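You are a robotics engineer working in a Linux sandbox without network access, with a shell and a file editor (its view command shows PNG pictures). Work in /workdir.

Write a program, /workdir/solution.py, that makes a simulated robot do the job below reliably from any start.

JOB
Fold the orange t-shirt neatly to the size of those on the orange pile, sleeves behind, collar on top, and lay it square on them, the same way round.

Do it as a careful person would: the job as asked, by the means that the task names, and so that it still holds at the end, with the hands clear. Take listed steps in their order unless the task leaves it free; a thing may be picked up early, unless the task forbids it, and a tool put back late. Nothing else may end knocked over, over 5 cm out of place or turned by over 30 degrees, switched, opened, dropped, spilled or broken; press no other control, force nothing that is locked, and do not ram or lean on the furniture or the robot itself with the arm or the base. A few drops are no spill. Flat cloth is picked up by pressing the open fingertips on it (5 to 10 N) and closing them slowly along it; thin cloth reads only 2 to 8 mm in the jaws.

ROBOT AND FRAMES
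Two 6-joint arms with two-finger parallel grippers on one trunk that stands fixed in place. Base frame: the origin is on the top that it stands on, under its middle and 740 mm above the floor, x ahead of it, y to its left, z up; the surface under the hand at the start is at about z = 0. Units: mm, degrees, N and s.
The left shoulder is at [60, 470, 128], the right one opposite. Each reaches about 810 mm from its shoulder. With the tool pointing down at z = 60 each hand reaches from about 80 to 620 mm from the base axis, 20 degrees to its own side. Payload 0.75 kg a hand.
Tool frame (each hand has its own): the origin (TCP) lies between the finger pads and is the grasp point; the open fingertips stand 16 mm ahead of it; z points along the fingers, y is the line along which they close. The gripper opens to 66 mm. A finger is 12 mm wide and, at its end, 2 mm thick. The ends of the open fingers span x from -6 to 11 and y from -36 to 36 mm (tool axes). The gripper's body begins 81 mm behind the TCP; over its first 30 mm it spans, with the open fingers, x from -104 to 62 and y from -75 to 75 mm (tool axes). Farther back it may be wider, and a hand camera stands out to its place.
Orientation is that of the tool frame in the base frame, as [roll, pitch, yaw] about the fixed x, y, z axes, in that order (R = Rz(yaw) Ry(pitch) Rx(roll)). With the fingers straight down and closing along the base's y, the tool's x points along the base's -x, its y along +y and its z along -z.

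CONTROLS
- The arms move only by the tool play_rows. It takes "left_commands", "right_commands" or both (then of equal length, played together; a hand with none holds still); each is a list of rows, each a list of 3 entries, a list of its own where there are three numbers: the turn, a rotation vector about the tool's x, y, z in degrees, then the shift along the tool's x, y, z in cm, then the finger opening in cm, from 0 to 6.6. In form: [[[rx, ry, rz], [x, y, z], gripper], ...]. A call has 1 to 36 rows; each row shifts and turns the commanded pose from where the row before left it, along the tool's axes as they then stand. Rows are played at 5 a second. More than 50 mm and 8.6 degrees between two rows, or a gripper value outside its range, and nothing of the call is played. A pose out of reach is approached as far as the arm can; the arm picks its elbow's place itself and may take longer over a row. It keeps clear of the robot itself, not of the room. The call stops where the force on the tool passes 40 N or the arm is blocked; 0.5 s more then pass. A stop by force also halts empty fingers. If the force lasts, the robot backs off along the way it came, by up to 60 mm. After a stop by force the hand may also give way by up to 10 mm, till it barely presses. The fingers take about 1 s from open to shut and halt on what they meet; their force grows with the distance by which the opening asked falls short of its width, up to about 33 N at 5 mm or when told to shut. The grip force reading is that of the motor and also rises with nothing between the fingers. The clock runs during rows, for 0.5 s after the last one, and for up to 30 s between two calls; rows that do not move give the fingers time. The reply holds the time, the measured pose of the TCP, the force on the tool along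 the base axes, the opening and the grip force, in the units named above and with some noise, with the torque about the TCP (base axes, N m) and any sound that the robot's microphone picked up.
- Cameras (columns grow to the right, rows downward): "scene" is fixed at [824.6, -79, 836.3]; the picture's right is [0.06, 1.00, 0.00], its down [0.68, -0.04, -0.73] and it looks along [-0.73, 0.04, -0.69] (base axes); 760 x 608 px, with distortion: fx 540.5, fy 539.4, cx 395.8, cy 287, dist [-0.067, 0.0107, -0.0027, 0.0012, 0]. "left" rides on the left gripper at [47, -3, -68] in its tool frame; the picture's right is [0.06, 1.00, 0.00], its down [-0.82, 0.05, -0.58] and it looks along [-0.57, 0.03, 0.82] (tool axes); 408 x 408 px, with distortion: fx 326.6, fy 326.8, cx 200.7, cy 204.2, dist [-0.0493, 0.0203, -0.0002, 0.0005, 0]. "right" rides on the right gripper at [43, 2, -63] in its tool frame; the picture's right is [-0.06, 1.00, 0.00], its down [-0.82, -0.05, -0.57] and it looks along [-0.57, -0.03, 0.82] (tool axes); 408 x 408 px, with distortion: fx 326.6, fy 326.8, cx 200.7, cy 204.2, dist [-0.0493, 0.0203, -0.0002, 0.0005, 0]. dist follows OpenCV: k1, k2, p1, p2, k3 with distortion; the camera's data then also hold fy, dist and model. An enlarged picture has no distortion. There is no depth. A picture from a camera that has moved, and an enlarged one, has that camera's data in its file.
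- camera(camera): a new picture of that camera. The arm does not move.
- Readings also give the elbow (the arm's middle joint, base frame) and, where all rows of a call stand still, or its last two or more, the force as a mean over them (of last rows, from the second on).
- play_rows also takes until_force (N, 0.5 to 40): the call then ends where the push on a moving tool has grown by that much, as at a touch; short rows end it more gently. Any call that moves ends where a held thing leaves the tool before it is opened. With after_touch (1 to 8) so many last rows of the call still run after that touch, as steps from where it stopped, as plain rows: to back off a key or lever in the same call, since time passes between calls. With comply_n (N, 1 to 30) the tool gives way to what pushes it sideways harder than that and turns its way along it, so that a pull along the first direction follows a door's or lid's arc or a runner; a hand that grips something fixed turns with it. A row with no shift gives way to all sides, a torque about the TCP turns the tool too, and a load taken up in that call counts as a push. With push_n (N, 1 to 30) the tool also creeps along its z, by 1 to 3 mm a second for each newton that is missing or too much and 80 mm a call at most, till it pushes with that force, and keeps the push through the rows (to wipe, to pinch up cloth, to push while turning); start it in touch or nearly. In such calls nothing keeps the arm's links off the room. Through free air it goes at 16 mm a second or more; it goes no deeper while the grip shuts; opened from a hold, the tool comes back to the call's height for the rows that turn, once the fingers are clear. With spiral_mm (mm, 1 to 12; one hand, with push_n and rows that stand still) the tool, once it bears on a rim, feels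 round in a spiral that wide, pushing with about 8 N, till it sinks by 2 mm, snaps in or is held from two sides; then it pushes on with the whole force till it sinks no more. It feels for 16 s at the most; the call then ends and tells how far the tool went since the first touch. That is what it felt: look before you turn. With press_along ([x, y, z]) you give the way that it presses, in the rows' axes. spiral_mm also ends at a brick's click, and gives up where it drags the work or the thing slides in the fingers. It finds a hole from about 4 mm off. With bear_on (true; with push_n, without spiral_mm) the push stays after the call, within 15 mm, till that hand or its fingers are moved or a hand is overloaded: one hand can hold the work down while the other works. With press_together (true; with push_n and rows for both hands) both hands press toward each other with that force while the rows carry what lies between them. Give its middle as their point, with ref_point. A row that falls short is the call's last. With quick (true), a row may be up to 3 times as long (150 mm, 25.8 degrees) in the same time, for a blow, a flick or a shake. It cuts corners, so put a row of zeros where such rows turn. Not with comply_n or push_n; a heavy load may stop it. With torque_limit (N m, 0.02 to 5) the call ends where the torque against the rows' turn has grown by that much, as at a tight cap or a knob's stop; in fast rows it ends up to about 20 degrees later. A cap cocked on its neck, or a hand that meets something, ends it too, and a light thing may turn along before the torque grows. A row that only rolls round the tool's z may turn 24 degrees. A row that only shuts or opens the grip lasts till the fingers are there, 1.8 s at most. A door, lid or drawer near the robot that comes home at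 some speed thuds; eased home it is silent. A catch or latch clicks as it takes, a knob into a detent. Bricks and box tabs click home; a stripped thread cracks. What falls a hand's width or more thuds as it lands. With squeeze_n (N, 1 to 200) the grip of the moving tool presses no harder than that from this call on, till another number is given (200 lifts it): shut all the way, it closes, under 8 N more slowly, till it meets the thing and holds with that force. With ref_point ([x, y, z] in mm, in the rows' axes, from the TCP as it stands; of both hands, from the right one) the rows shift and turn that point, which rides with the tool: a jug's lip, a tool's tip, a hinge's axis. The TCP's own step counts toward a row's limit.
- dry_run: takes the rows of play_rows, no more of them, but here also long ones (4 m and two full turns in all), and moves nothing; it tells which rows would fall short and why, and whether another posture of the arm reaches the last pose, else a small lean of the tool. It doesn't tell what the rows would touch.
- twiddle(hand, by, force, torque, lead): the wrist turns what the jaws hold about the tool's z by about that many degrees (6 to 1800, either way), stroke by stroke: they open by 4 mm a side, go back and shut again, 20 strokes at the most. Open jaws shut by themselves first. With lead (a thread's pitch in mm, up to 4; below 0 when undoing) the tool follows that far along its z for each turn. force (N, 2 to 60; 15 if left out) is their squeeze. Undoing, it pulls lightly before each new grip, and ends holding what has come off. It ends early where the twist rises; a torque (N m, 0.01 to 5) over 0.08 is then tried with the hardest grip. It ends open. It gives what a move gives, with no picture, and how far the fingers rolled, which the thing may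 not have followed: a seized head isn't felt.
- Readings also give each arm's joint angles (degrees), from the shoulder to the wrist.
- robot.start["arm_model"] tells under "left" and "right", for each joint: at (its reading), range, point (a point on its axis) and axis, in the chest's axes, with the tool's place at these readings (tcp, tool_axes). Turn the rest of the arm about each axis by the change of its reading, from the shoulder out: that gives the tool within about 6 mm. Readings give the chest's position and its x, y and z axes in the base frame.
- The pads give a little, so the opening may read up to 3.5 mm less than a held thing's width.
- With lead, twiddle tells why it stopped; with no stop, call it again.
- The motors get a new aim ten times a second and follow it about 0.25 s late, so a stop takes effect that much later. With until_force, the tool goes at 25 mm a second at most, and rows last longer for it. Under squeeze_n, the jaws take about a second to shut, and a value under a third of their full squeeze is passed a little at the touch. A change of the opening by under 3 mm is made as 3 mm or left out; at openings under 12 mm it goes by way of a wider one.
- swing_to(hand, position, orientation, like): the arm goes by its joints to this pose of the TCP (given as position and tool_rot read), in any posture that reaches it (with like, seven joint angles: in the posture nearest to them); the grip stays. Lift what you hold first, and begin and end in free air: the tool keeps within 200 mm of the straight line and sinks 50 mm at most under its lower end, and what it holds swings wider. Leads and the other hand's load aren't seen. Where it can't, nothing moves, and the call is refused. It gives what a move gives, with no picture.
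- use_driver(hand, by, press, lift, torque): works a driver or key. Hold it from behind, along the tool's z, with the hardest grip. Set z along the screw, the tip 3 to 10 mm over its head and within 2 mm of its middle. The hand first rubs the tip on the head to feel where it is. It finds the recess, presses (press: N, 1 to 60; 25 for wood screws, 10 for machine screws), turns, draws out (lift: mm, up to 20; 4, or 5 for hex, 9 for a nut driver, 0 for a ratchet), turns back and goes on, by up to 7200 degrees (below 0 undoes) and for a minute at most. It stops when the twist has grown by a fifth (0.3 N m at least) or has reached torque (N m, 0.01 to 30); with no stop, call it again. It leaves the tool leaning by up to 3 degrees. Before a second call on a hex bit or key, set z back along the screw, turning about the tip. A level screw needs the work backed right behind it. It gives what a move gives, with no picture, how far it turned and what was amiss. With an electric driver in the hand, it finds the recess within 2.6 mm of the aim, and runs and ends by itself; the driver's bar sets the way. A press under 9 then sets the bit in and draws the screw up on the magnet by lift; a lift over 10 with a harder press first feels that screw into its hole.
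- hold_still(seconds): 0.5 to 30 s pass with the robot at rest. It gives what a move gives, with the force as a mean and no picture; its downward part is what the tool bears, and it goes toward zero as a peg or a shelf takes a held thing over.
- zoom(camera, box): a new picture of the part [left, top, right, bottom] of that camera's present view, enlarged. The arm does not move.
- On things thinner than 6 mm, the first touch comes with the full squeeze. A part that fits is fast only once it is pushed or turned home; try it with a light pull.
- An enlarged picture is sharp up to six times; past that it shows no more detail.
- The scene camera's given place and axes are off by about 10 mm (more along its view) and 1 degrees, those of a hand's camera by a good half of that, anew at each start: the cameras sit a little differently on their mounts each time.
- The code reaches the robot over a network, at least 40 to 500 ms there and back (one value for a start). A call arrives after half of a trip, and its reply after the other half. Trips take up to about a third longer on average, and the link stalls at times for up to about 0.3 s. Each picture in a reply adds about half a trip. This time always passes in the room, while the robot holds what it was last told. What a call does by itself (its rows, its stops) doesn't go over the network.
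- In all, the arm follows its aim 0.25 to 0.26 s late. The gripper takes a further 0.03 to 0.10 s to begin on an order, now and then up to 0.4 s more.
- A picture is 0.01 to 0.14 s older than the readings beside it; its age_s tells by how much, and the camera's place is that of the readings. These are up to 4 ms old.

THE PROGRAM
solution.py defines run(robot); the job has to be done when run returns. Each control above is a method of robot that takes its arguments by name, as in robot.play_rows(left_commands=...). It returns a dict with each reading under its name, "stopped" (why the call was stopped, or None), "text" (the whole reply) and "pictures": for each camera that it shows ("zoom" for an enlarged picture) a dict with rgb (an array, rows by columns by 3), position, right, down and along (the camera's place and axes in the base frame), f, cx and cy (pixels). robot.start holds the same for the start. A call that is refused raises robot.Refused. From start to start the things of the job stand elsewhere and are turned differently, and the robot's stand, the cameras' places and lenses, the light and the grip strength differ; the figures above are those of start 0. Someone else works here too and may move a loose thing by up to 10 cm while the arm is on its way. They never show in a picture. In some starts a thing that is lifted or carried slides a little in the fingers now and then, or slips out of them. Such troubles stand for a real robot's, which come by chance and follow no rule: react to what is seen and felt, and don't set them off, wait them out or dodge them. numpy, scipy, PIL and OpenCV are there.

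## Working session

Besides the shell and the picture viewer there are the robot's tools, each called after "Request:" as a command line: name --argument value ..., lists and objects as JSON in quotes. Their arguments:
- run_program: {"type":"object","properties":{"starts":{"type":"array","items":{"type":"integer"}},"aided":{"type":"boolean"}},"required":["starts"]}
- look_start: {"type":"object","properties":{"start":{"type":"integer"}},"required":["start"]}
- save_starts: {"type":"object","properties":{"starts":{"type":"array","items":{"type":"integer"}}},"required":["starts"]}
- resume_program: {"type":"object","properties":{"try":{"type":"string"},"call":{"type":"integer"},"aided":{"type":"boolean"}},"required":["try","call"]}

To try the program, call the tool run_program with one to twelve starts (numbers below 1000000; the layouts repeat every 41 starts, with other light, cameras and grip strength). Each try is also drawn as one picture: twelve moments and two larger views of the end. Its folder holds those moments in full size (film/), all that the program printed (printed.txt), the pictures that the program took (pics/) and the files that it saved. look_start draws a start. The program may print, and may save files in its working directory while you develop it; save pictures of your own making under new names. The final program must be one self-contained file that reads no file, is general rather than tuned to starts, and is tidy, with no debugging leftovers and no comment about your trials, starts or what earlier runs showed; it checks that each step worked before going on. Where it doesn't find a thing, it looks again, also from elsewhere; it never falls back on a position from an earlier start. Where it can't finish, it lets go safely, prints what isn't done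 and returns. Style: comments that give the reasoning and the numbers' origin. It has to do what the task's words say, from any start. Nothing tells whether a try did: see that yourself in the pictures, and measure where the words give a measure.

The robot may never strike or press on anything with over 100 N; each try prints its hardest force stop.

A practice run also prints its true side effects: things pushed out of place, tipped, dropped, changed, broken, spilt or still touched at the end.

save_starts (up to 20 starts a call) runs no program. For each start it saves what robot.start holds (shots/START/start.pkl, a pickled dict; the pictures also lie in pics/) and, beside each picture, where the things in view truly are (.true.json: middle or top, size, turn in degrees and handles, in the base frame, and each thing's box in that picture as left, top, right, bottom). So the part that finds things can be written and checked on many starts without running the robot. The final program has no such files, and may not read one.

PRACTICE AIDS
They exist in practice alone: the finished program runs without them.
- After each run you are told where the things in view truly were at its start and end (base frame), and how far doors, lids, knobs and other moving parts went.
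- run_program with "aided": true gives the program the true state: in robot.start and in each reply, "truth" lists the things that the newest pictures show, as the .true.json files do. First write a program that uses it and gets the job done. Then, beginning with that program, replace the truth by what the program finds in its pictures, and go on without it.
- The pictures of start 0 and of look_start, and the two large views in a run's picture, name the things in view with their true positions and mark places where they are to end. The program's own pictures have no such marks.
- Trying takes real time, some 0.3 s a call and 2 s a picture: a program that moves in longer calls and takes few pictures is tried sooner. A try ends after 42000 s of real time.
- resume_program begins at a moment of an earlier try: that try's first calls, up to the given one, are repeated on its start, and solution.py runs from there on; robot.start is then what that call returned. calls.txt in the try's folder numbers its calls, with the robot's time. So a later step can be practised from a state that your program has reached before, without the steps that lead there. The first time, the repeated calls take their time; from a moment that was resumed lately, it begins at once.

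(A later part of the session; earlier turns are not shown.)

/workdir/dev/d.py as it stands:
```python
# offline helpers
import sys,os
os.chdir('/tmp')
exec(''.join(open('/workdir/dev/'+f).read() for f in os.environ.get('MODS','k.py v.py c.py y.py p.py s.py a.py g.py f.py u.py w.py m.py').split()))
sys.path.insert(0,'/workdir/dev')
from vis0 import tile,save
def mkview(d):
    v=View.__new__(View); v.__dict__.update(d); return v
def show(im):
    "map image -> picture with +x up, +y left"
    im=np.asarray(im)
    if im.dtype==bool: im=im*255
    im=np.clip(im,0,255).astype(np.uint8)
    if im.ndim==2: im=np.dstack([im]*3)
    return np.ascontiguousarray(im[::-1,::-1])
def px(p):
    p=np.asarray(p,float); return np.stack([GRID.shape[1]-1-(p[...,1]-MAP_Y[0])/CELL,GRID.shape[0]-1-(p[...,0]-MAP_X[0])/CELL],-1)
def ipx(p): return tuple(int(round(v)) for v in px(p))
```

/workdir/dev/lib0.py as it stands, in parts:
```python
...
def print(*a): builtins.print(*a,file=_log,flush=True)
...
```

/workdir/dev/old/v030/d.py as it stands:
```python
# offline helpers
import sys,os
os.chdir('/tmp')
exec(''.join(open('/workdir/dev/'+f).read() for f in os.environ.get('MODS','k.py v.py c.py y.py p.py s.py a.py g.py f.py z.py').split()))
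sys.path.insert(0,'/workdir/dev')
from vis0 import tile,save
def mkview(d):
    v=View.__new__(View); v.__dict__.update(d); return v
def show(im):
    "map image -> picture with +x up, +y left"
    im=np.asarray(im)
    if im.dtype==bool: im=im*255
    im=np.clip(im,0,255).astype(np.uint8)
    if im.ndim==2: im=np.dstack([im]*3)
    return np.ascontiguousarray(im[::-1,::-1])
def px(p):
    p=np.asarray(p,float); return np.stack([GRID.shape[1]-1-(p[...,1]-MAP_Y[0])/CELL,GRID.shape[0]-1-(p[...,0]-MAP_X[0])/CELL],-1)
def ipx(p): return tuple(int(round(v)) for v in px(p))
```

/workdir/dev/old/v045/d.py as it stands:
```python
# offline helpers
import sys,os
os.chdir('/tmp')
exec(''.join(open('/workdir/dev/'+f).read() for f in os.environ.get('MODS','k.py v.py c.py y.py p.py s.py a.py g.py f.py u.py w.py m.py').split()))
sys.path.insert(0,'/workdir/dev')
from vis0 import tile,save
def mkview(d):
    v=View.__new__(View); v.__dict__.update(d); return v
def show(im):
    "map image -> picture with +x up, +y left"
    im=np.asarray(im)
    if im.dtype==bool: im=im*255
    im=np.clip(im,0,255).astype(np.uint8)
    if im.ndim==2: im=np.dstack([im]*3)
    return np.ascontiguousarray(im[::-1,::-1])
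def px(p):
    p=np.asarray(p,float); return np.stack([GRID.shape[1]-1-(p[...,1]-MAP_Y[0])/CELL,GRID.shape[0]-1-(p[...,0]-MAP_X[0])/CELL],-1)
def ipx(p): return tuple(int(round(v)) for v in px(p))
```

Request:
run_program --starts '[259,260,261,262,263,264,265,266,267,268,269,270]'

```text
start 259: the program ran to its end; ended at 888 s after 409 calls; force stops 0; side effects: none; picture: runs/051_start259/film.png
truly, at the start (base frame, mm): orange t-shirt middle [382.0, 12.0, 28.0], its own corners (two of the hem, then the upper outer ends) [[447.0, 16.0, 2.0], [392.0, 89.0, 2.0], [355.0, 105.0, 1.0], [450.0, -51.0, 1.0]], the middle of its top edge [281.0, 0.0, 2.0], 20% lying open; folded orange t-shirt middle [408.0, 428.0, 31.0], turned 95.0 degrees; folded orange t-shirt middle [406.0, 434.0, 10.0], turned 93.0 degrees
truly, at the end (base frame, mm): orange t-shirt middle [430.0, 419.0, 57.0], its own corners (two of the hem, then the upper outer ends) [[351.0, 395.0, 49.0], [365.0, 440.0, 55.0], [416.0, 459.0, 55.0], [410.0, 372.0, 63.0]], the middle of its top edge [325.0, 407.0, 43.0], 26% lying open; folded orange t-shirt middle [427.0, 429.0, 31.0], turned 91.0 degrees

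start 260: the program ran to its end; ended at 1331 s after 610 calls; force stops 0; side effects: none; picture: runs/051_start260/film.png
truly, at the start (base frame, mm): orange t-shirt middle [252.0, -60.0, 28.0], its own corners (two of the hem, then the upper outer ends) [[312.0, -86.0, 2.0], [296.0, 4.0, 2.0], [270.0, 35.0, 1.0], [284.0, -147.0, 1.0]], the middle of its top edge [157.0, -25.0, 2.0], 20% lying open; folded orange t-shirt middle [243.0, 215.0, 31.0], turned 87.0 degrees; folded orange t-shirt middle [245.0, 226.0, 10.0], turned 84.0 degrees
truly, at the end (base frame, mm): orange t-shirt middle [260.0, 213.0, 55.0], its own corners (two of the hem, then the upper outer ends) [[188.0, 164.0, 48.0], [188.0, 242.0, 45.0], [249.0, 274.0, 59.0], [242.0, 136.0, 61.0]], the middle of its top edge [156.0, 204.0, 43.0], 28% lying open; folded orange t-shirt middle [246.0, 214.0, 31.0], turned 92.0 degrees; folded orange t-shirt middle [241.0, 209.0, 10.0], turned 91.0 degrees

start 261: the program ran to its end; ended at 1381 s after 537 calls; force stops 0; side effects: none; picture: runs/051_start261/film.png
truly, at the start (base frame, mm): orange t-shirt middle [318.0, 55.0, 28.0], its own corners (two of the hem, then the upper outer ends) [[380.0, 35.0, 2.0], [355.0, 123.0, 2.0], [325.0, 151.0, 1.0], [359.0, -29.0, 1.0]], the middle of its top edge [219.0, 79.0, 2.0], 20% lying open; folded orange t-shirt middle [364.0, 445.0, 31.0], turned 90.0 degrees; folded orange t-shirt middle [365.0, 455.0, 10.0], turned 87.0 degrees
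truly, at the end (base frame, mm): orange t-shirt middle [383.0, 446.0, 58.0], its own corners (two of the hem, then the upper outer ends) [[315.0, 417.0, 43.0], [332.0, 543.0, 46.0], [343.0, 504.0, 65.0], [344.0, 379.0, 54.0]], the middle of its top edge [294.0, 447.0, 43.0], 26% lying open; folded orange t-shirt middle [371.0, 443.0, 31.0], turned 86.0 degrees

start 262: the program ran to its end; ended at 699 s after 335 calls; force stops 0; side effects: none; picture: runs/051_start262/film.png
truly, at the start (base frame, mm): orange t-shirt middle [300.0, -14.0, 28.0], its own corners (two of the hem, then the upper outer ends) [[352.0, -54.0, 2.0], [357.0, 37.0, 2.0], [339.0, 74.0, 1.0], [310.0, -107.0, 1.0]], the middle of its top edge [215.0, 41.0, 2.0], 21% lying open; folded orange t-shirt middle [375.0, 286.0, 31.0], turned 85.0 degrees; folded orange t-shirt middle [377.0, 299.0, 10.0], turned 82.0 degrees
truly, at the end (base frame, mm): orange t-shirt middle [399.0, 283.0, 57.0], its own corners (two of the hem, then the upper outer ends) [[301.0, 276.0, 53.0], [343.0, 307.0, 51.0], [403.0, 303.0, 58.0], [367.0, 244.0, 55.0]], the middle of its top edge [299.0, 313.0, 44.0], 25% lying open; folded orange t-shirt middle [388.0, 293.0, 31.0], turned 79.0 degrees; folded orange t-shirt middle [389.0, 300.0, 10.0], turned 77.0 degrees

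start 263: the program ran to its end; ended at 746 s after 341 calls; force stops 0; side effects: none; picture: runs/051_start263/film.png
truly, at the start (base frame, mm): orange t-shirt middle [365.0, -132.0, 28.0], its own corners (two of the hem, then the upper outer ends) [[416.0, -173.0, 2.0], [425.0, -82.0, 2.0], [408.0, -45.0, 1.0], [373.0, -225.0, 1.0]], the middle of its top edge [282.0, -73.0, 2.0], 20% lying open; folded orange t-shirt middle [305.0, 309.0, 31.0], turned 116.0 degrees; folded orange t-shirt middle [303.0, 320.0, 10.0], turned 113.0 degrees
truly, at the end (base frame, mm): orange t-shirt middle [314.0, 303.0, 54.0], its own corners (two of the hem, then the upper outer ends) [[266.0, 232.0, 48.0], [251.0, 324.0, 55.0], [284.0, 334.0, 53.0], [344.0, 204.0, 28.0]], the middle of its top edge [229.0, 274.0, 43.0], 27% lying open; folded orange t-shirt middle [300.0, 301.0, 31.0], turned 114.0 degrees; folded orange t-shirt middle [297.0, 301.0, 10.0], turned 112.0 degrees

start 264: the program ran to its end; ended at 728 s after 310 calls; force stops 0; side effects: none; picture: runs/051_start264/film.png
truly, at the start (base frame, mm): orange t-shirt middle [292.0, 37.0, 28.0], its own corners (two of the hem, then the upper outer ends) [[343.0, -5.0, 2.0], [352.0, 87.0, 2.0], [335.0, 124.0, 1.0], [299.0, -56.0, 1.0]], the middle of its top edge [209.0, 96.0, 2.0], 21% lying open; folded orange t-shirt middle [330.0, 405.0, 31.0], turned 88.0 degrees; folded orange t-shirt middle [332.0, 416.0, 10.0], turned 85.0 degrees
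truly, at the end (base frame, mm): orange t-shirt middle [349.0, 410.0, 58.0], its own corners (two of the hem, then the upper outer ends) [[276.0, 386.0, 43.0], [294.0, 433.0, 52.0], [319.0, 466.0, 57.0], [340.0, 337.0, 44.0]], the middle of its top edge [262.0, 407.0, 43.0], 25% lying open; folded orange t-shirt middle [337.0, 413.0, 31.0], turned 82.0 degrees; folded orange t-shirt middle [337.0, 422.0, 10.0], turned 80.0 degrees

start 265: the program ran to its end; ended at 1038 s after 489 calls; force stops 0; side effects: none; picture: runs/051_start265/film.png
truly, at the start (base frame, mm): orange t-shirt middle [113.0, 195.0, 28.0], its own corners (two of the hem, then the upper outer ends) [[48.0, 186.0, 2.0], [110.0, 117.0, 2.0], [149.0, 105.0, 1.0], [40.0, 252.0, 1.0]], the middle of its top edge [213.0, 217.0, 2.0], 20% lying open; folded orange t-shirt middle [148.0, -205.0, 31.0], turned -62.0 degrees; folded orange t-shirt middle [150.0, -216.0, 10.0], turned -65.0 degrees
truly, at the end (base frame, mm): orange t-shirt middle [129.0, -211.0, 57.0], its own corners (two of the hem, then the upper outer ends) [[147.0, -100.0, 43.0], [232.0, -226.0, 46.0], [188.0, -242.0, 58.0], [133.0, -176.0, 62.0]], the middle of its top edge [207.0, -145.0, 43.0], 27% lying open; folded orange t-shirt middle [147.0, -199.0, 31.0], turned -58.0 degrees; folded orange t-shirt middle [149.0, -201.0, 10.0], turned -59.0 degrees

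start 266: the program ran to its end; ended at 1234 s after 546 calls; force stops 0; side effects: none; picture: runs/051_start266/film.png
truly, at the start (base frame, mm): orange t-shirt middle [330.0, 115.0, 28.0], its own corners (two of the hem, then the upper outer ends) [[389.0, 86.0, 2.0], [377.0, 177.0, 2.0], [352.0, 209.0, 1.0], [358.0, 26.0, 1.0]], the middle of its top edge [236.0, 154.0, 2.0], 21% lying open
truly, at the end (base frame, mm): orange t-shirt middle [350.0, 551.0, 57.0], its own corners (two of the hem, then the upper outer ends) [[263.0, 555.0, 52.0], [283.0, 571.0, 52.0], [339.0, 624.0, 51.0], [351.0, 474.0, 58.0]], the middle of its top edge [244.0, 551.0, 43.0], 26% lying open; folded orange t-shirt middle [335.0, 556.0, 31.0], turned 81.0 degrees; folded orange t-shirt middle [334.0, 564.0, 10.0], turned 80.0 degrees

start 267: the program ran to its end; ended at 706 s after 326 calls; force stops 0; side effects: none; picture: runs/051_start267/film.png
truly, at the start (base frame, mm): orange t-shirt middle [334.0, 33.0, 28.0], its own corners (two of the hem, then the upper outer ends) [[399.0, 24.0, 2.0], [359.0, 107.0, 2.0], [325.0, 129.0, 1.0], [389.0, -42.0, 1.0]], the middle of its top edge [233.0, 40.0, 2.0], 21% lying open; folded orange t-shirt middle [374.0, 440.0, 31.0], turned 87.0 degrees; folded orange t-shirt middle [375.0, 451.0, 10.0], turned 84.0 degrees
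truly, at the end (base frame, mm): orange t-shirt middle [393.0, 439.0, 56.0], its own corners (two of the hem, then the upper outer ends) [[322.0, 412.0, 54.0], [319.0, 463.0, 48.0], [371.0, 491.0, 59.0], [383.0, 366.0, 59.0]], the middle of its top edge [301.0, 442.0, 43.0], 25% lying open; folded orange t-shirt middle [383.0, 444.0, 31.0], turned 89.0 degrees; folded orange t-shirt middle [382.0, 448.0, 10.0], turned 87.0 degrees

start 268: the program ran to its end; ended at 946 s after 412 calls; force stops 0; side effects: none; picture: runs/051_start268/film.png
truly, at the start (base frame, mm): orange t-shirt middle [193.0, -220.0, 28.0], its own corners (two of the hem, then the upper outer ends) [[243.0, -262.0, 2.0], [253.0, -171.0, 2.0], [237.0, -134.0, 1.0], [199.0, -313.0, 1.0]], the middle of its top edge [111.0, -160.0, 2.0], 20% lying open
truly, at the end (base frame, mm): orange t-shirt middle [278.0, 109.0, 56.0], its own corners (two of the hem, then the upper outer ends) [[265.0, 55.0, 60.0], [223.0, 158.0, 50.0], [250.0, 191.0, 58.0], [279.0, 24.0, 53.0]], the middle of its top edge [185.0, 142.0, 43.0], 27% lying open; folded orange t-shirt middle [261.0, 114.0, 31.0], turned 72.0 degrees; folded orange t-shirt middle [256.0, 114.0, 10.0], turned 72.0 degrees

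start 269: the program ran to its end; ended at 1285 s after 566 calls; force stops 0; side effects: none; picture: runs/051_start269/film.png
truly, at the start (base frame, mm): orange t-shirt middle [357.0, -285.0, 28.0], its own corners (two of the hem, then the upper outer ends) [[413.0, -318.0, 2.0], [407.0, -227.0, 2.0], [385.0, -193.0, 1.0], [379.0, -376.0, 1.0]], the middle of its top edge [265.0, -241.0, 2.0], 20% lying open; folded orange t-shirt middle [247.0, 207.0, 31.0], turned 63.0 degrees; folded orange t-shirt middle [254.0, 208.0, 10.0], turned 60.0 degrees
truly, at the end (base frame, mm): orange t-shirt middle [272.0, 203.0, 55.0], its own corners (two of the hem, then the upper outer ends) [[172.0, 208.0, 53.0], [237.0, 289.0, 55.0], [275.0, 267.0, 55.0], [228.0, 127.0, 46.0]], the middle of its top edge [176.0, 247.0, 43.0], 26% lying open; folded orange t-shirt middle [263.0, 211.0, 31.0], turned 60.0 degrees; folded orange t-shirt middle [258.0, 209.0, 10.0], turned 61.0 degrees

start 270: the program ran to its end; ended at 175 s after 101 calls; force stops 0; side effects: none; picture: runs/051_start270/film.png
truly, at the start (base frame, mm): orange t-shirt middle [87.0, -208.0, 28.0], its own corners (two of the hem, then the upper outer ends) [[152.0, -220.0, 2.0], [115.0, -136.0, 2.0], [82.0, -112.0, 1.0], [139.0, -286.0, 1.0]], the middle of its top edge [-14.0, -198.0, 2.0], 20% lying open
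truly, at the end (base frame, mm): orange t-shirt middle [87.0, -208.0, 28.0], its own corners (two of the hem, then the upper outer ends) [[152.0, -220.0, 2.0], [115.0, -136.0, 2.0], [82.0, -112.0, 1.0], [139.0, -286.0, 1.0]], the middle of its top edge [-14.0, -198.0, 2.0], 20% lying open; folded orange t-shirt middle [34.0, 215.0, 31.0], turned 119.0 degrees; folded orange t-shirt middle [31.0, 226.0, 10.0], turned 116.0 degrees
Not done: the table is too shallow to lay the shirt flat in front of the robot
```

```bash
cd /workdir; ls; ls dev | head -150; cat dev/r050.py; cat dev/endv.py; cmp solution.py dev/old/v048/solution.py && echo same
```

```text
__pycache__
dev
pics
runs
shots
solution.py
start0
a.py
after.sh
big.py
brief.py
build.sh
c.py
d.py
dry.pkl
e10.py
e11.py
e11lib.py
e12.py
e12lib.py
e13.py
e14.py
e15.py
e16.py
e17.py
e18.py
e19.py
e20.py
e21.py
e22.py
e23.py
e24.py
e25.py
e26.py
e27.py
e28.py
e29.py
e30.py
e31.py
e32.py
e50.py
e51.py
e8.py
e8lib.py
e9.py
ed.py
endt.py
endv.py
f.py
fake.py
fin.py
fits.py
g.py
k.py
lay.pkl
lay.py
layouts.py
lib0.py
lint.py
looks.py
m.py
old
p.py
peeks.py
pushes.py
r.py
r042.txt
r046.py
r050.py
raw.py
relief.py
res.sh
s.py
sc.py
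seq.py
sn.py
sn2.py
strip.sh
t10.py
t11.py
t12.py
t13.py
t14.py
t15.py
t16.py
t17.py
t18.py
t19.py
t20.py
t21.py
t22.py
t23.py
t24.py
t25.py
t26.py
t27.py
t28.py
t29.py
t30.py
t31.py
t32.py
t33.py
t34.py
t35.py
t36.py
t37.py
t38.py
t39.py
t40.py
t41.py
t42.py
t43.py
t50.py
t51.py
t52.py
t53.py
t54.py
t55.py
t56.py
t57.py
t58.py
t7.py
t8.py
t9.py
tr.py
tr2.py
u.py
v.py
vis0.py
w.py
y.py
z.py
E={247:([335,397],[[259,393],[296,474],[279,478],[309,311]],[237,409],[323,400,78],[314,390,84]),
248:([330,360],[[241,362],[296,446],[317,412],[277,299]],[239,412],[318,368,61],[310,346,61]),
249:([326,352],[[261,354],[282,421],[300,417],[290,288]],[225,377],[308,357,66],[304,364,63]),
250:([421,350],[[360,315],[359,358],[402,407],[399,310]],[314,369],[406,342,88],[396,337,90]),
251:([230,263],[[157,219],[171,277],[211,326],[236,184]],[120,271],[220,263,87],[225,249,93]),
252:([155,-272],[[255,-242],[206,-325],[175,-343],[208,-198]],[257,-296],[174,-272,-105],[161,-274,-107]),
253:([143,-189],[[211,-131],[215,-168],[177,-225],[150,-129]],[244,-165],[157,-179,-73],[172,-184,-78]),
254:([336,415],[[271,351],[244,459],[303,437],[307,366]],[241,379],[321,421,104],[309,410,102]),
255:([439,410],[[368,363],[379,427],[417,486],[416,363]],[352,414],[430,402,97],[421,399,97]),
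256:([354,408],[[285,339],[258,439],[317,429],[369,337]],[274,370],[343,407,114],[340,402,116]),
257:([338,468],[[249,472],[315,553],[321,519],[316,390]],[231,497],[328,466,73],[316,474,63]),
258:([177,-222],[[278,-245],[186,-323],[179,-315],[235,-170]],[255,-268],[184,-229,-124],[191,-237,-120])}
# endv.py RUN: last hand pictures as top views, collar down; true end positions in the pile's axes
exec(open('/workdir/dev/d.py').read()); import glob,json
exec(open('/workdir/dev/layouts.py').read())
run=sys.argv[1]; exec(open(f'/workdir/dev/r{run}.py').read()); ims=[]
for s,(mid,own,neck,top,was) in E.items():
    p=Stack(np.array(top[:2],float),toward(top[2]+90.),189,229,0); was=was or PILES[s%41]
    print(s,'mid',p.local(np.array(mid)).round(),'neck',p.local(np.array(neck)).round(),'own',p.local(np.array(own)).round().tolist(),'moved %.0f mm %.0f deg'%(distance(top[:2],was[:2]),top[2]-was[2]))
    best=None
    for f in sorted(glob.glob(f'/workdir/runs/{run}_start{s}/pics/*t.json'),key=lambda f:int(f.split('/')[-1].split('_')[0]))[-2:]:
        d=json.load(open(f)); d['rgb']=cv2.imread(f[:-4]+'png')[...,::-1].copy(); v=View(d,'x',{})
        k=distance(v.position[:2],p.centre)/v.position[2]
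        if best is None or k<best[0]: best=(k,v)
    v=best[1]; P=lifted(p.point(plane_grid((-165,165),(-165,165),.75)),66.)
    im=np.ascontiguousarray(v.sample(v.rgb,P)); cv2.putText(im,str(s),(3,16),0,.6,(255,0,0),2); ims.append(im)
save('/tmp/a.png',tile(ims,4))
same
```

```bash
cd /workdir/dev; cat > r051.py <<'EOF'
E={259:([430,419],[[351,395],[365,440],[416,459],[410,372]],[325,407],[427,429,91],[408,428,95]),
260:([260,213],[[188,164],[188,242],[249,274],[242,136]],[156,204],[246,214,92],[243,215,87]),
261:([383,446],[[315,417],[332,543],[343,504],[344,379]],[294,447],[371,443,86],[364,445,90]),
262:([399,283],[[301,276],[343,307],[403,303],[367,244]],[299,313],[388,293,79],[375,286,85]),
263:([314,303],[[266,232],[251,324],[284,334],[344,204]],[229,274],[300,301,114],[305,309,116]),
264:([349,410],[[276,386],[294,433],[319,466],[340,337]],[262,407],[337,413,82],[330,405,88]),
265:([129,-211],[[147,-100],[232,-226],[188,-242],[133,-176]],[207,-145],[147,-199,-58],[148,-205,-62]),
266:([350,551],[[263,555],[283,571],[339,624],[351,474]],[244,551],[335,556,81],None),
267:([393,439],[[322,412],[319,463],[371,491],[383,366]],[301,442],[383,444,89],[374,440,87]),
268:([278,109],[[265,55],[223,158],[250,191],[279,24]],[185,142],[261,114,72],None),
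269:([272,203],[[172,208],[237,289],[275,267],[228,127]],[176,247],[263,211,60],[247,207,63])}
EOF
python endv.py 051; for s in 259 260 261 262 263 264 265 266 267 268 269 270; do echo "== $s"; cat ../runs/051_start$s/printed.txt | tail -3; tail -1 ../runs/051_start$s/calls.txt | cut -c1-100; done; ls ../runs/051_start263
```

```text
259 mid [-3. 10.] neck [102.  20.] own [[77.0, 33.0], [62.0, -12.0], [10.0, -30.0], [18.0, 57.0]] moved 19 mm -4 deg
260 mid [-14.   1.] neck [90.  7.] own [[60.0, 48.0], [57.0, -30.0], [-5.0, -60.0], [7.0, 78.0]] moved 3 mm 5 deg
261 mid [-12.  -4.] neck [77.  1.] own [[54.0, 30.0], [46.0, -97.0], [32.0, -59.0], [22.0, 66.0]] moved 7 mm -4 deg
262 mid [-13.   8.] neck [91. -3.] own [[82.0, 33.0], [47.0, -5.0], [-13.0, -13.0], [11.0, 52.0]] moved 15 mm -6 deg
263 mid [-14.   4.] neck [76. -4.] own [[59.0, 49.0], [35.0, -41.0], [1.0, -37.0], [-1.0, 107.0]] moved 9 mm -2 deg
264 mid [-12.   1.] neck [73. 16.] own [[57.0, 35.0], [45.0, -14.0], [25.0, -50.0], [-14.0, 75.0]] moved 11 mm -6 deg
265 mid [-22.  -1.] neck [79. 14.] own [[52.0, 84.0], [58.0, -68.0], [12.0, -58.0], [0.0, 27.0]] moved 6 mm 4 deg
266 mid [-16.   3.] neck [89. 19.] own [[71.0, 12.0], [54.0, -7.0], [7.0, -68.0], [-29.0, 78.0]] moved 12 mm 4 deg
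267 mid [-10.   5.] neck [82.  3.] own [[60.0, 33.0], [64.0, -18.0], [13.0, -47.0], [-1.0, 78.0]] moved 10 mm 2 deg
268 mid [-18.  -0.] neck [81. -3.] own [[-22.0, 55.0], [50.0, -30.0], [34.0, -70.0], [-45.0, 80.0]] moved 9 mm -6 deg
269 mid [-12.   2.] neck [93. 12.] own [[77.0, 48.0], [62.0, -55.0], [18.0, -54.0], [-12.0, 90.0]] moved 16 mm -3 deg
== 259
409 888.1 s play_rows
== 260
610 1330.7 s play_rows
== 261
537 1381.0 s play_rows
== 262
335 698.5 s play_rows
== 263
341 746.2 s play_rows
== 264
310 727.9 s play_rows
== 265
489 1038.0 s play_rows
== 266
546 1233.4 s play_rows
== 267
326 705.5 s play_rows
== 268
412 945.3 s play_rows
== 269
566 1284.8 s play_rows
== 270
Not done: the table is too shallow to lay the shirt flat in front of the robot
101 175.0 s play_rows
calls.txt
film
film.png
pics
printed.txt
solution.py
```

View /tmp/a.png

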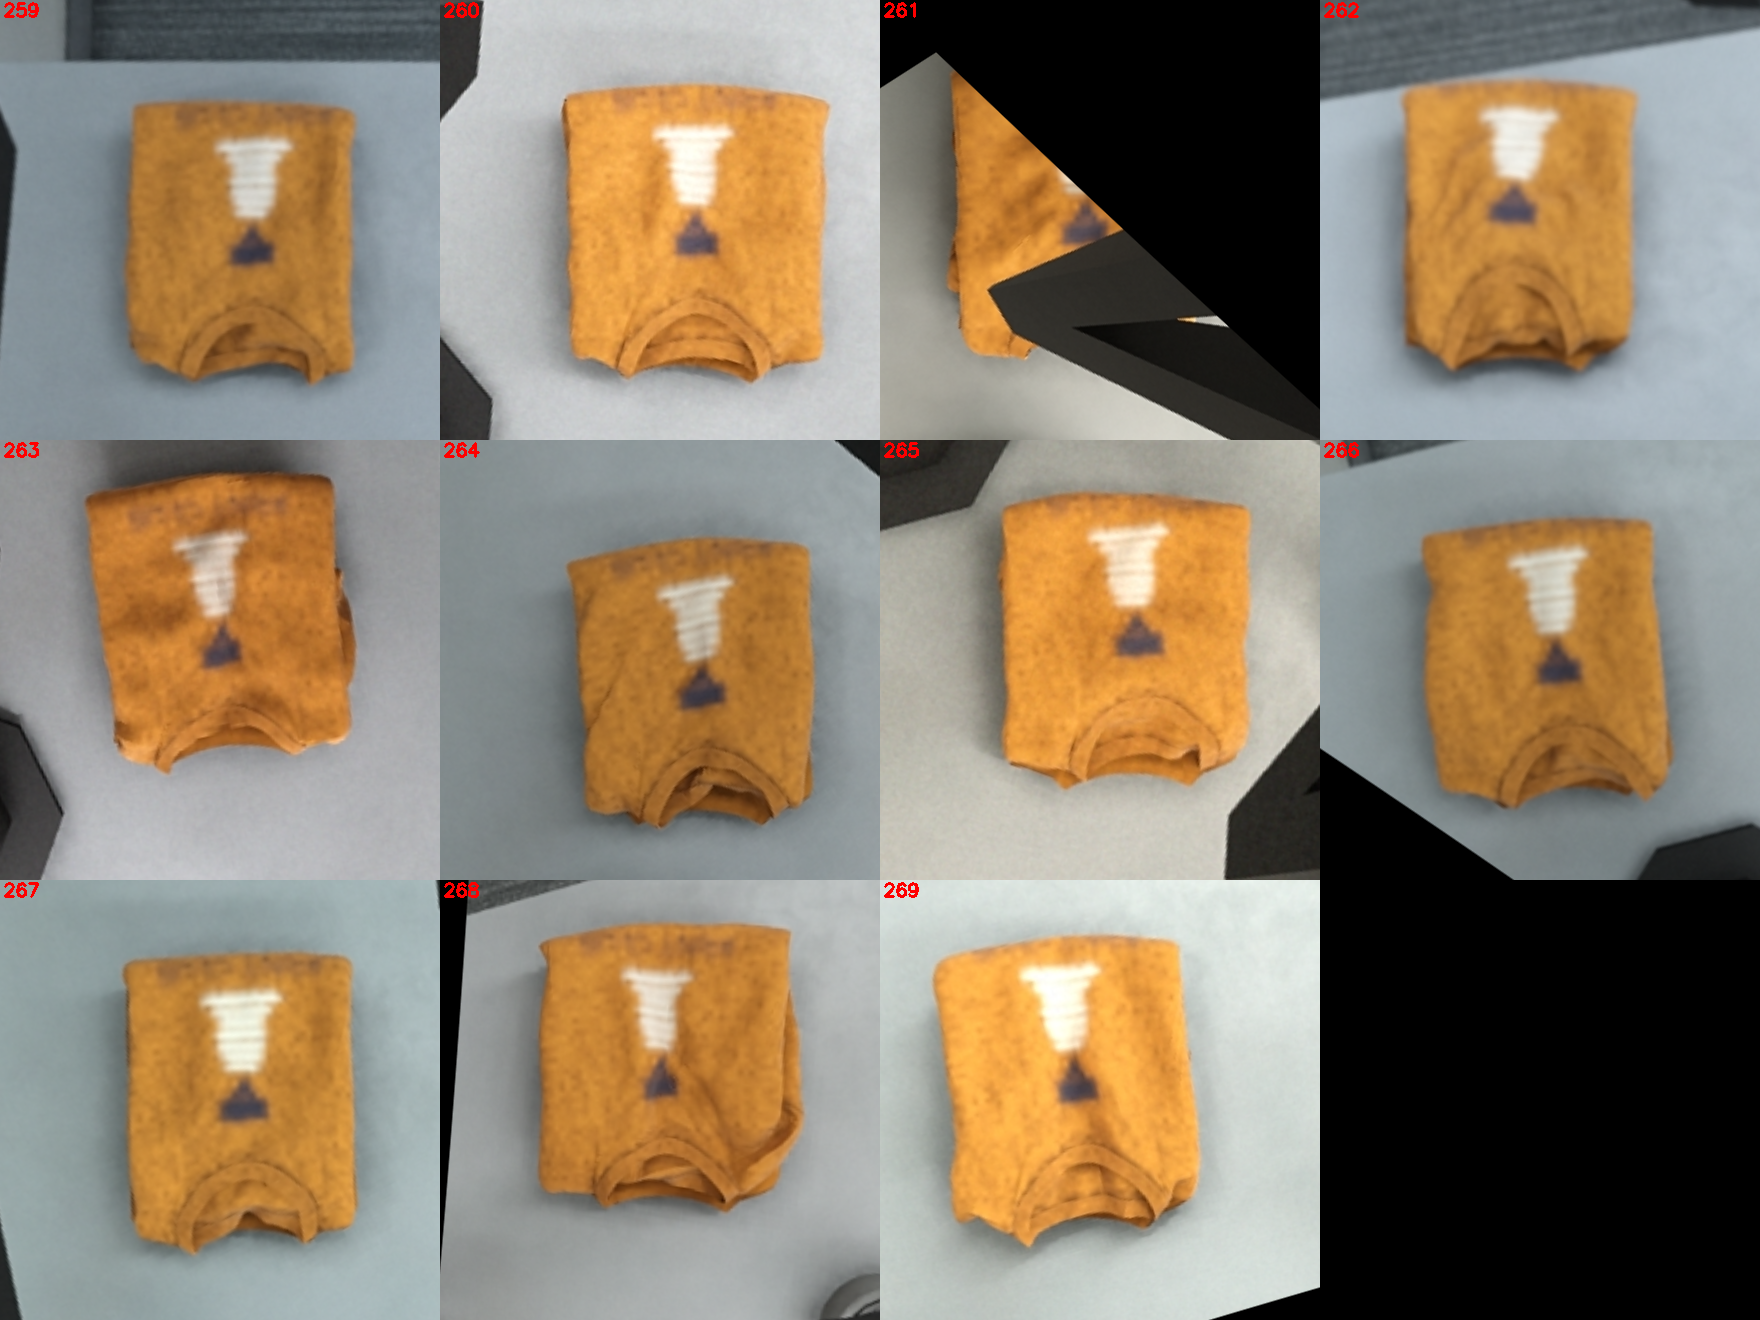

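```bash
cd /workdir/dev; ls ../runs/051_start268/film; cat t54.py; cat seq.py; cat relief.py; python - <<'EOF'
import cv2,glob,numpy as np
for s in (261,263,268):
    im=cv2.imread(f'/workdir/runs/051_start{s}/film.png'); print(im.shape)
EOF
```

```text
00_0s.png
01_40s.png
02_68s.png
03_106s.png
04_160s.png
05_239s.png
06_299s.png
07_421s.png
08_582s.png
09_764s.png
10_849s.png
11_946s.png
exec(open('/workdir/dev/d.py').read()); import glob,json
ims=[]
for s,k,c,a,z in ((258,'454_right',None,0,62),(258,'473_right',None,0,62),(258,'523_right',None,0,62),(258,'530_right',None,0,62)):
    f=f'/workdir/runs/050_start{s}/pics/'+k; d=json.load(open(f+'.json')); d['rgb']=cv2.imread(f+'.png')[...,::-1].copy()
    v=View(d,'x',{}); v.unhidden=lambda:np.ones((408,408),np.uint8)
    T=TableMap([v],z); m=closed(pieces(T.orange)[0]); st=printed_stack(T,m)
    print(k,st.pose,st.width,st.length,sticking_out(st,m),v.position)
    P=lifted(st.point(plane_grid((-140,140),(-125,125),.5)),z); im=np.ascontiguousarray(v.sample(v.rgb,P))
    for x in range(10,500,20): cv2.line(im,(x,0),(x,559 if x<110 or x>390 else 8),(0,0,255),1)
    ims.append(im)
save('/tmp/b.png',tile(ims,4))
# seq.py RUN starts: one small picture for each look
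import sys,glob,cv2,numpy as np
from vis0 import tile,save
ims=[]
for s in sys.argv[2:]:
    fs=sorted(glob.glob(f'/workdir/runs/{sys.argv[1]}_start{s}/pics/*t.png'),key=lambda f:int(f.split('/')[-1].split('_')[0])); last=0
    for f in fs:
        n=int(f.split('/')[-1].split('_')[0])
        if n>85 and n-last>7:
            im=cv2.resize(cv2.imread(f)[...,::-1],(150,150),interpolation=cv2.INTER_AREA); cv2.putText(im,f'{s}:{n}',(3,14),0,.5,(255,0,0),1); ims.append(im)
        last=n
save('/tmp/a.png',tile(ims,13))
# relief.py RUN: relief of the top face from the parallax between two of the last hand pictures
exec(open('/workdir/dev/d.py').read()); import glob,json
from itertools import combinations
ims=[]
for d in sorted(glob.glob(f'/workdir/runs/{sys.argv[1]}_start*')):
    vs=[]; fs=sorted(glob.glob(d+'/pics/*t.json'),key=lambda f:-int(f.split('/')[-1].split('_')[0])); last=None
    for f in fs[:5]:
        n=int(f.split('/')[-1].split('_')[0])
        if last and last-n>7: break
        last=n
        j=json.load(open(f)); j['rgb']=cv2.imread(f[:-4]+'png')[...,::-1].copy(); v=View(j,'x',{}); v.unhidden=lambda:np.ones((408,408),np.uint8)
        T=TableMap([v],70.); ps=pieces(T.orange)
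        if not ps: continue
        m=closed(ps[0]); pp=print_place(T,m)
        if pp: vs.append((v,pp,area(m)))
    top=max(a for _,_,a in vs)
    prs=list(combinations(vs,2))
    if not prs: print(d,'one view'); continue
    a,b=max(prs,key=lambda p:min(distance(p[0][0].position[:2],p[1][0].position[:2]),170)*(min(p[0][2],p[1][2])/top)**3)
    G=plane_grid((-125,145),(-115,115),1.)
    def rect(e):
        v,(c,up),_=e; P=lifted(c+G@np.array([up,left_of(up)]),70.); im=v.sample(v.rgb,P); r=(P-v.position)[...,:2]@np.array([up,left_of(up)]).T/(v.position[2]-70)
        g=np.log(im[...,:2].astype(np.float32).sum(-1)+20); g=cv2.GaussianBlur(g,(0,0),1.)-cv2.GaussianBlur(g,(0,0),4); g/=np.sqrt(cv2.GaussianBlur(g*g,(0,0),6))+.004
        return im,np.uint8(np.clip(128+45*g,0,255)),r
    (ia,ga,ra),(ib,gb,rb)=rect(a),rect(b)
    dis=cv2.DISOpticalFlow_create(2); dis.setFinestScale(0); dis.setPatchSize(16); fl=dis.calc(ga,gb,None)[...,::-1]
    base=rb-ra; h=(fl*base).sum(-1)/(base**2).sum(-1)
    inner=(G[...,0]>-72)&(G[...,0]<62)&(np.abs(G[...,1])<68)&(ia[...,0]>60)&(ib[...,0]>60)
    A=np.dstack([G,np.ones(h.shape)]); h=h-A@np.linalg.lstsq(A[inner],h[inner],rcond=None)[0]
    print(d[-12:],'base %.2f rms %.1f range %.0f'%(np.linalg.norm(base[inner].mean(0)),h[inner].std(),np.ptp(np.percentile(h[inner],[2,98]))))
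    c=cv2.applyColorMap(np.uint8(np.clip(128+h*9,0,255)),cv2.COLORMAP_JET)[...,::-1]*inner[...,None]
    im=np.ascontiguousarray(np.hstack([ia,c]).astype(np.uint8)); cv2.putText(im,d.split('start')[1],(3,16),0,.6,(255,0,0),2); ims.append(im)
save('/tmp/a.png',tile(ims,4))
(1000, 1280, 3)
(1000, 1280, 3)
(1000, 1280, 3)
```

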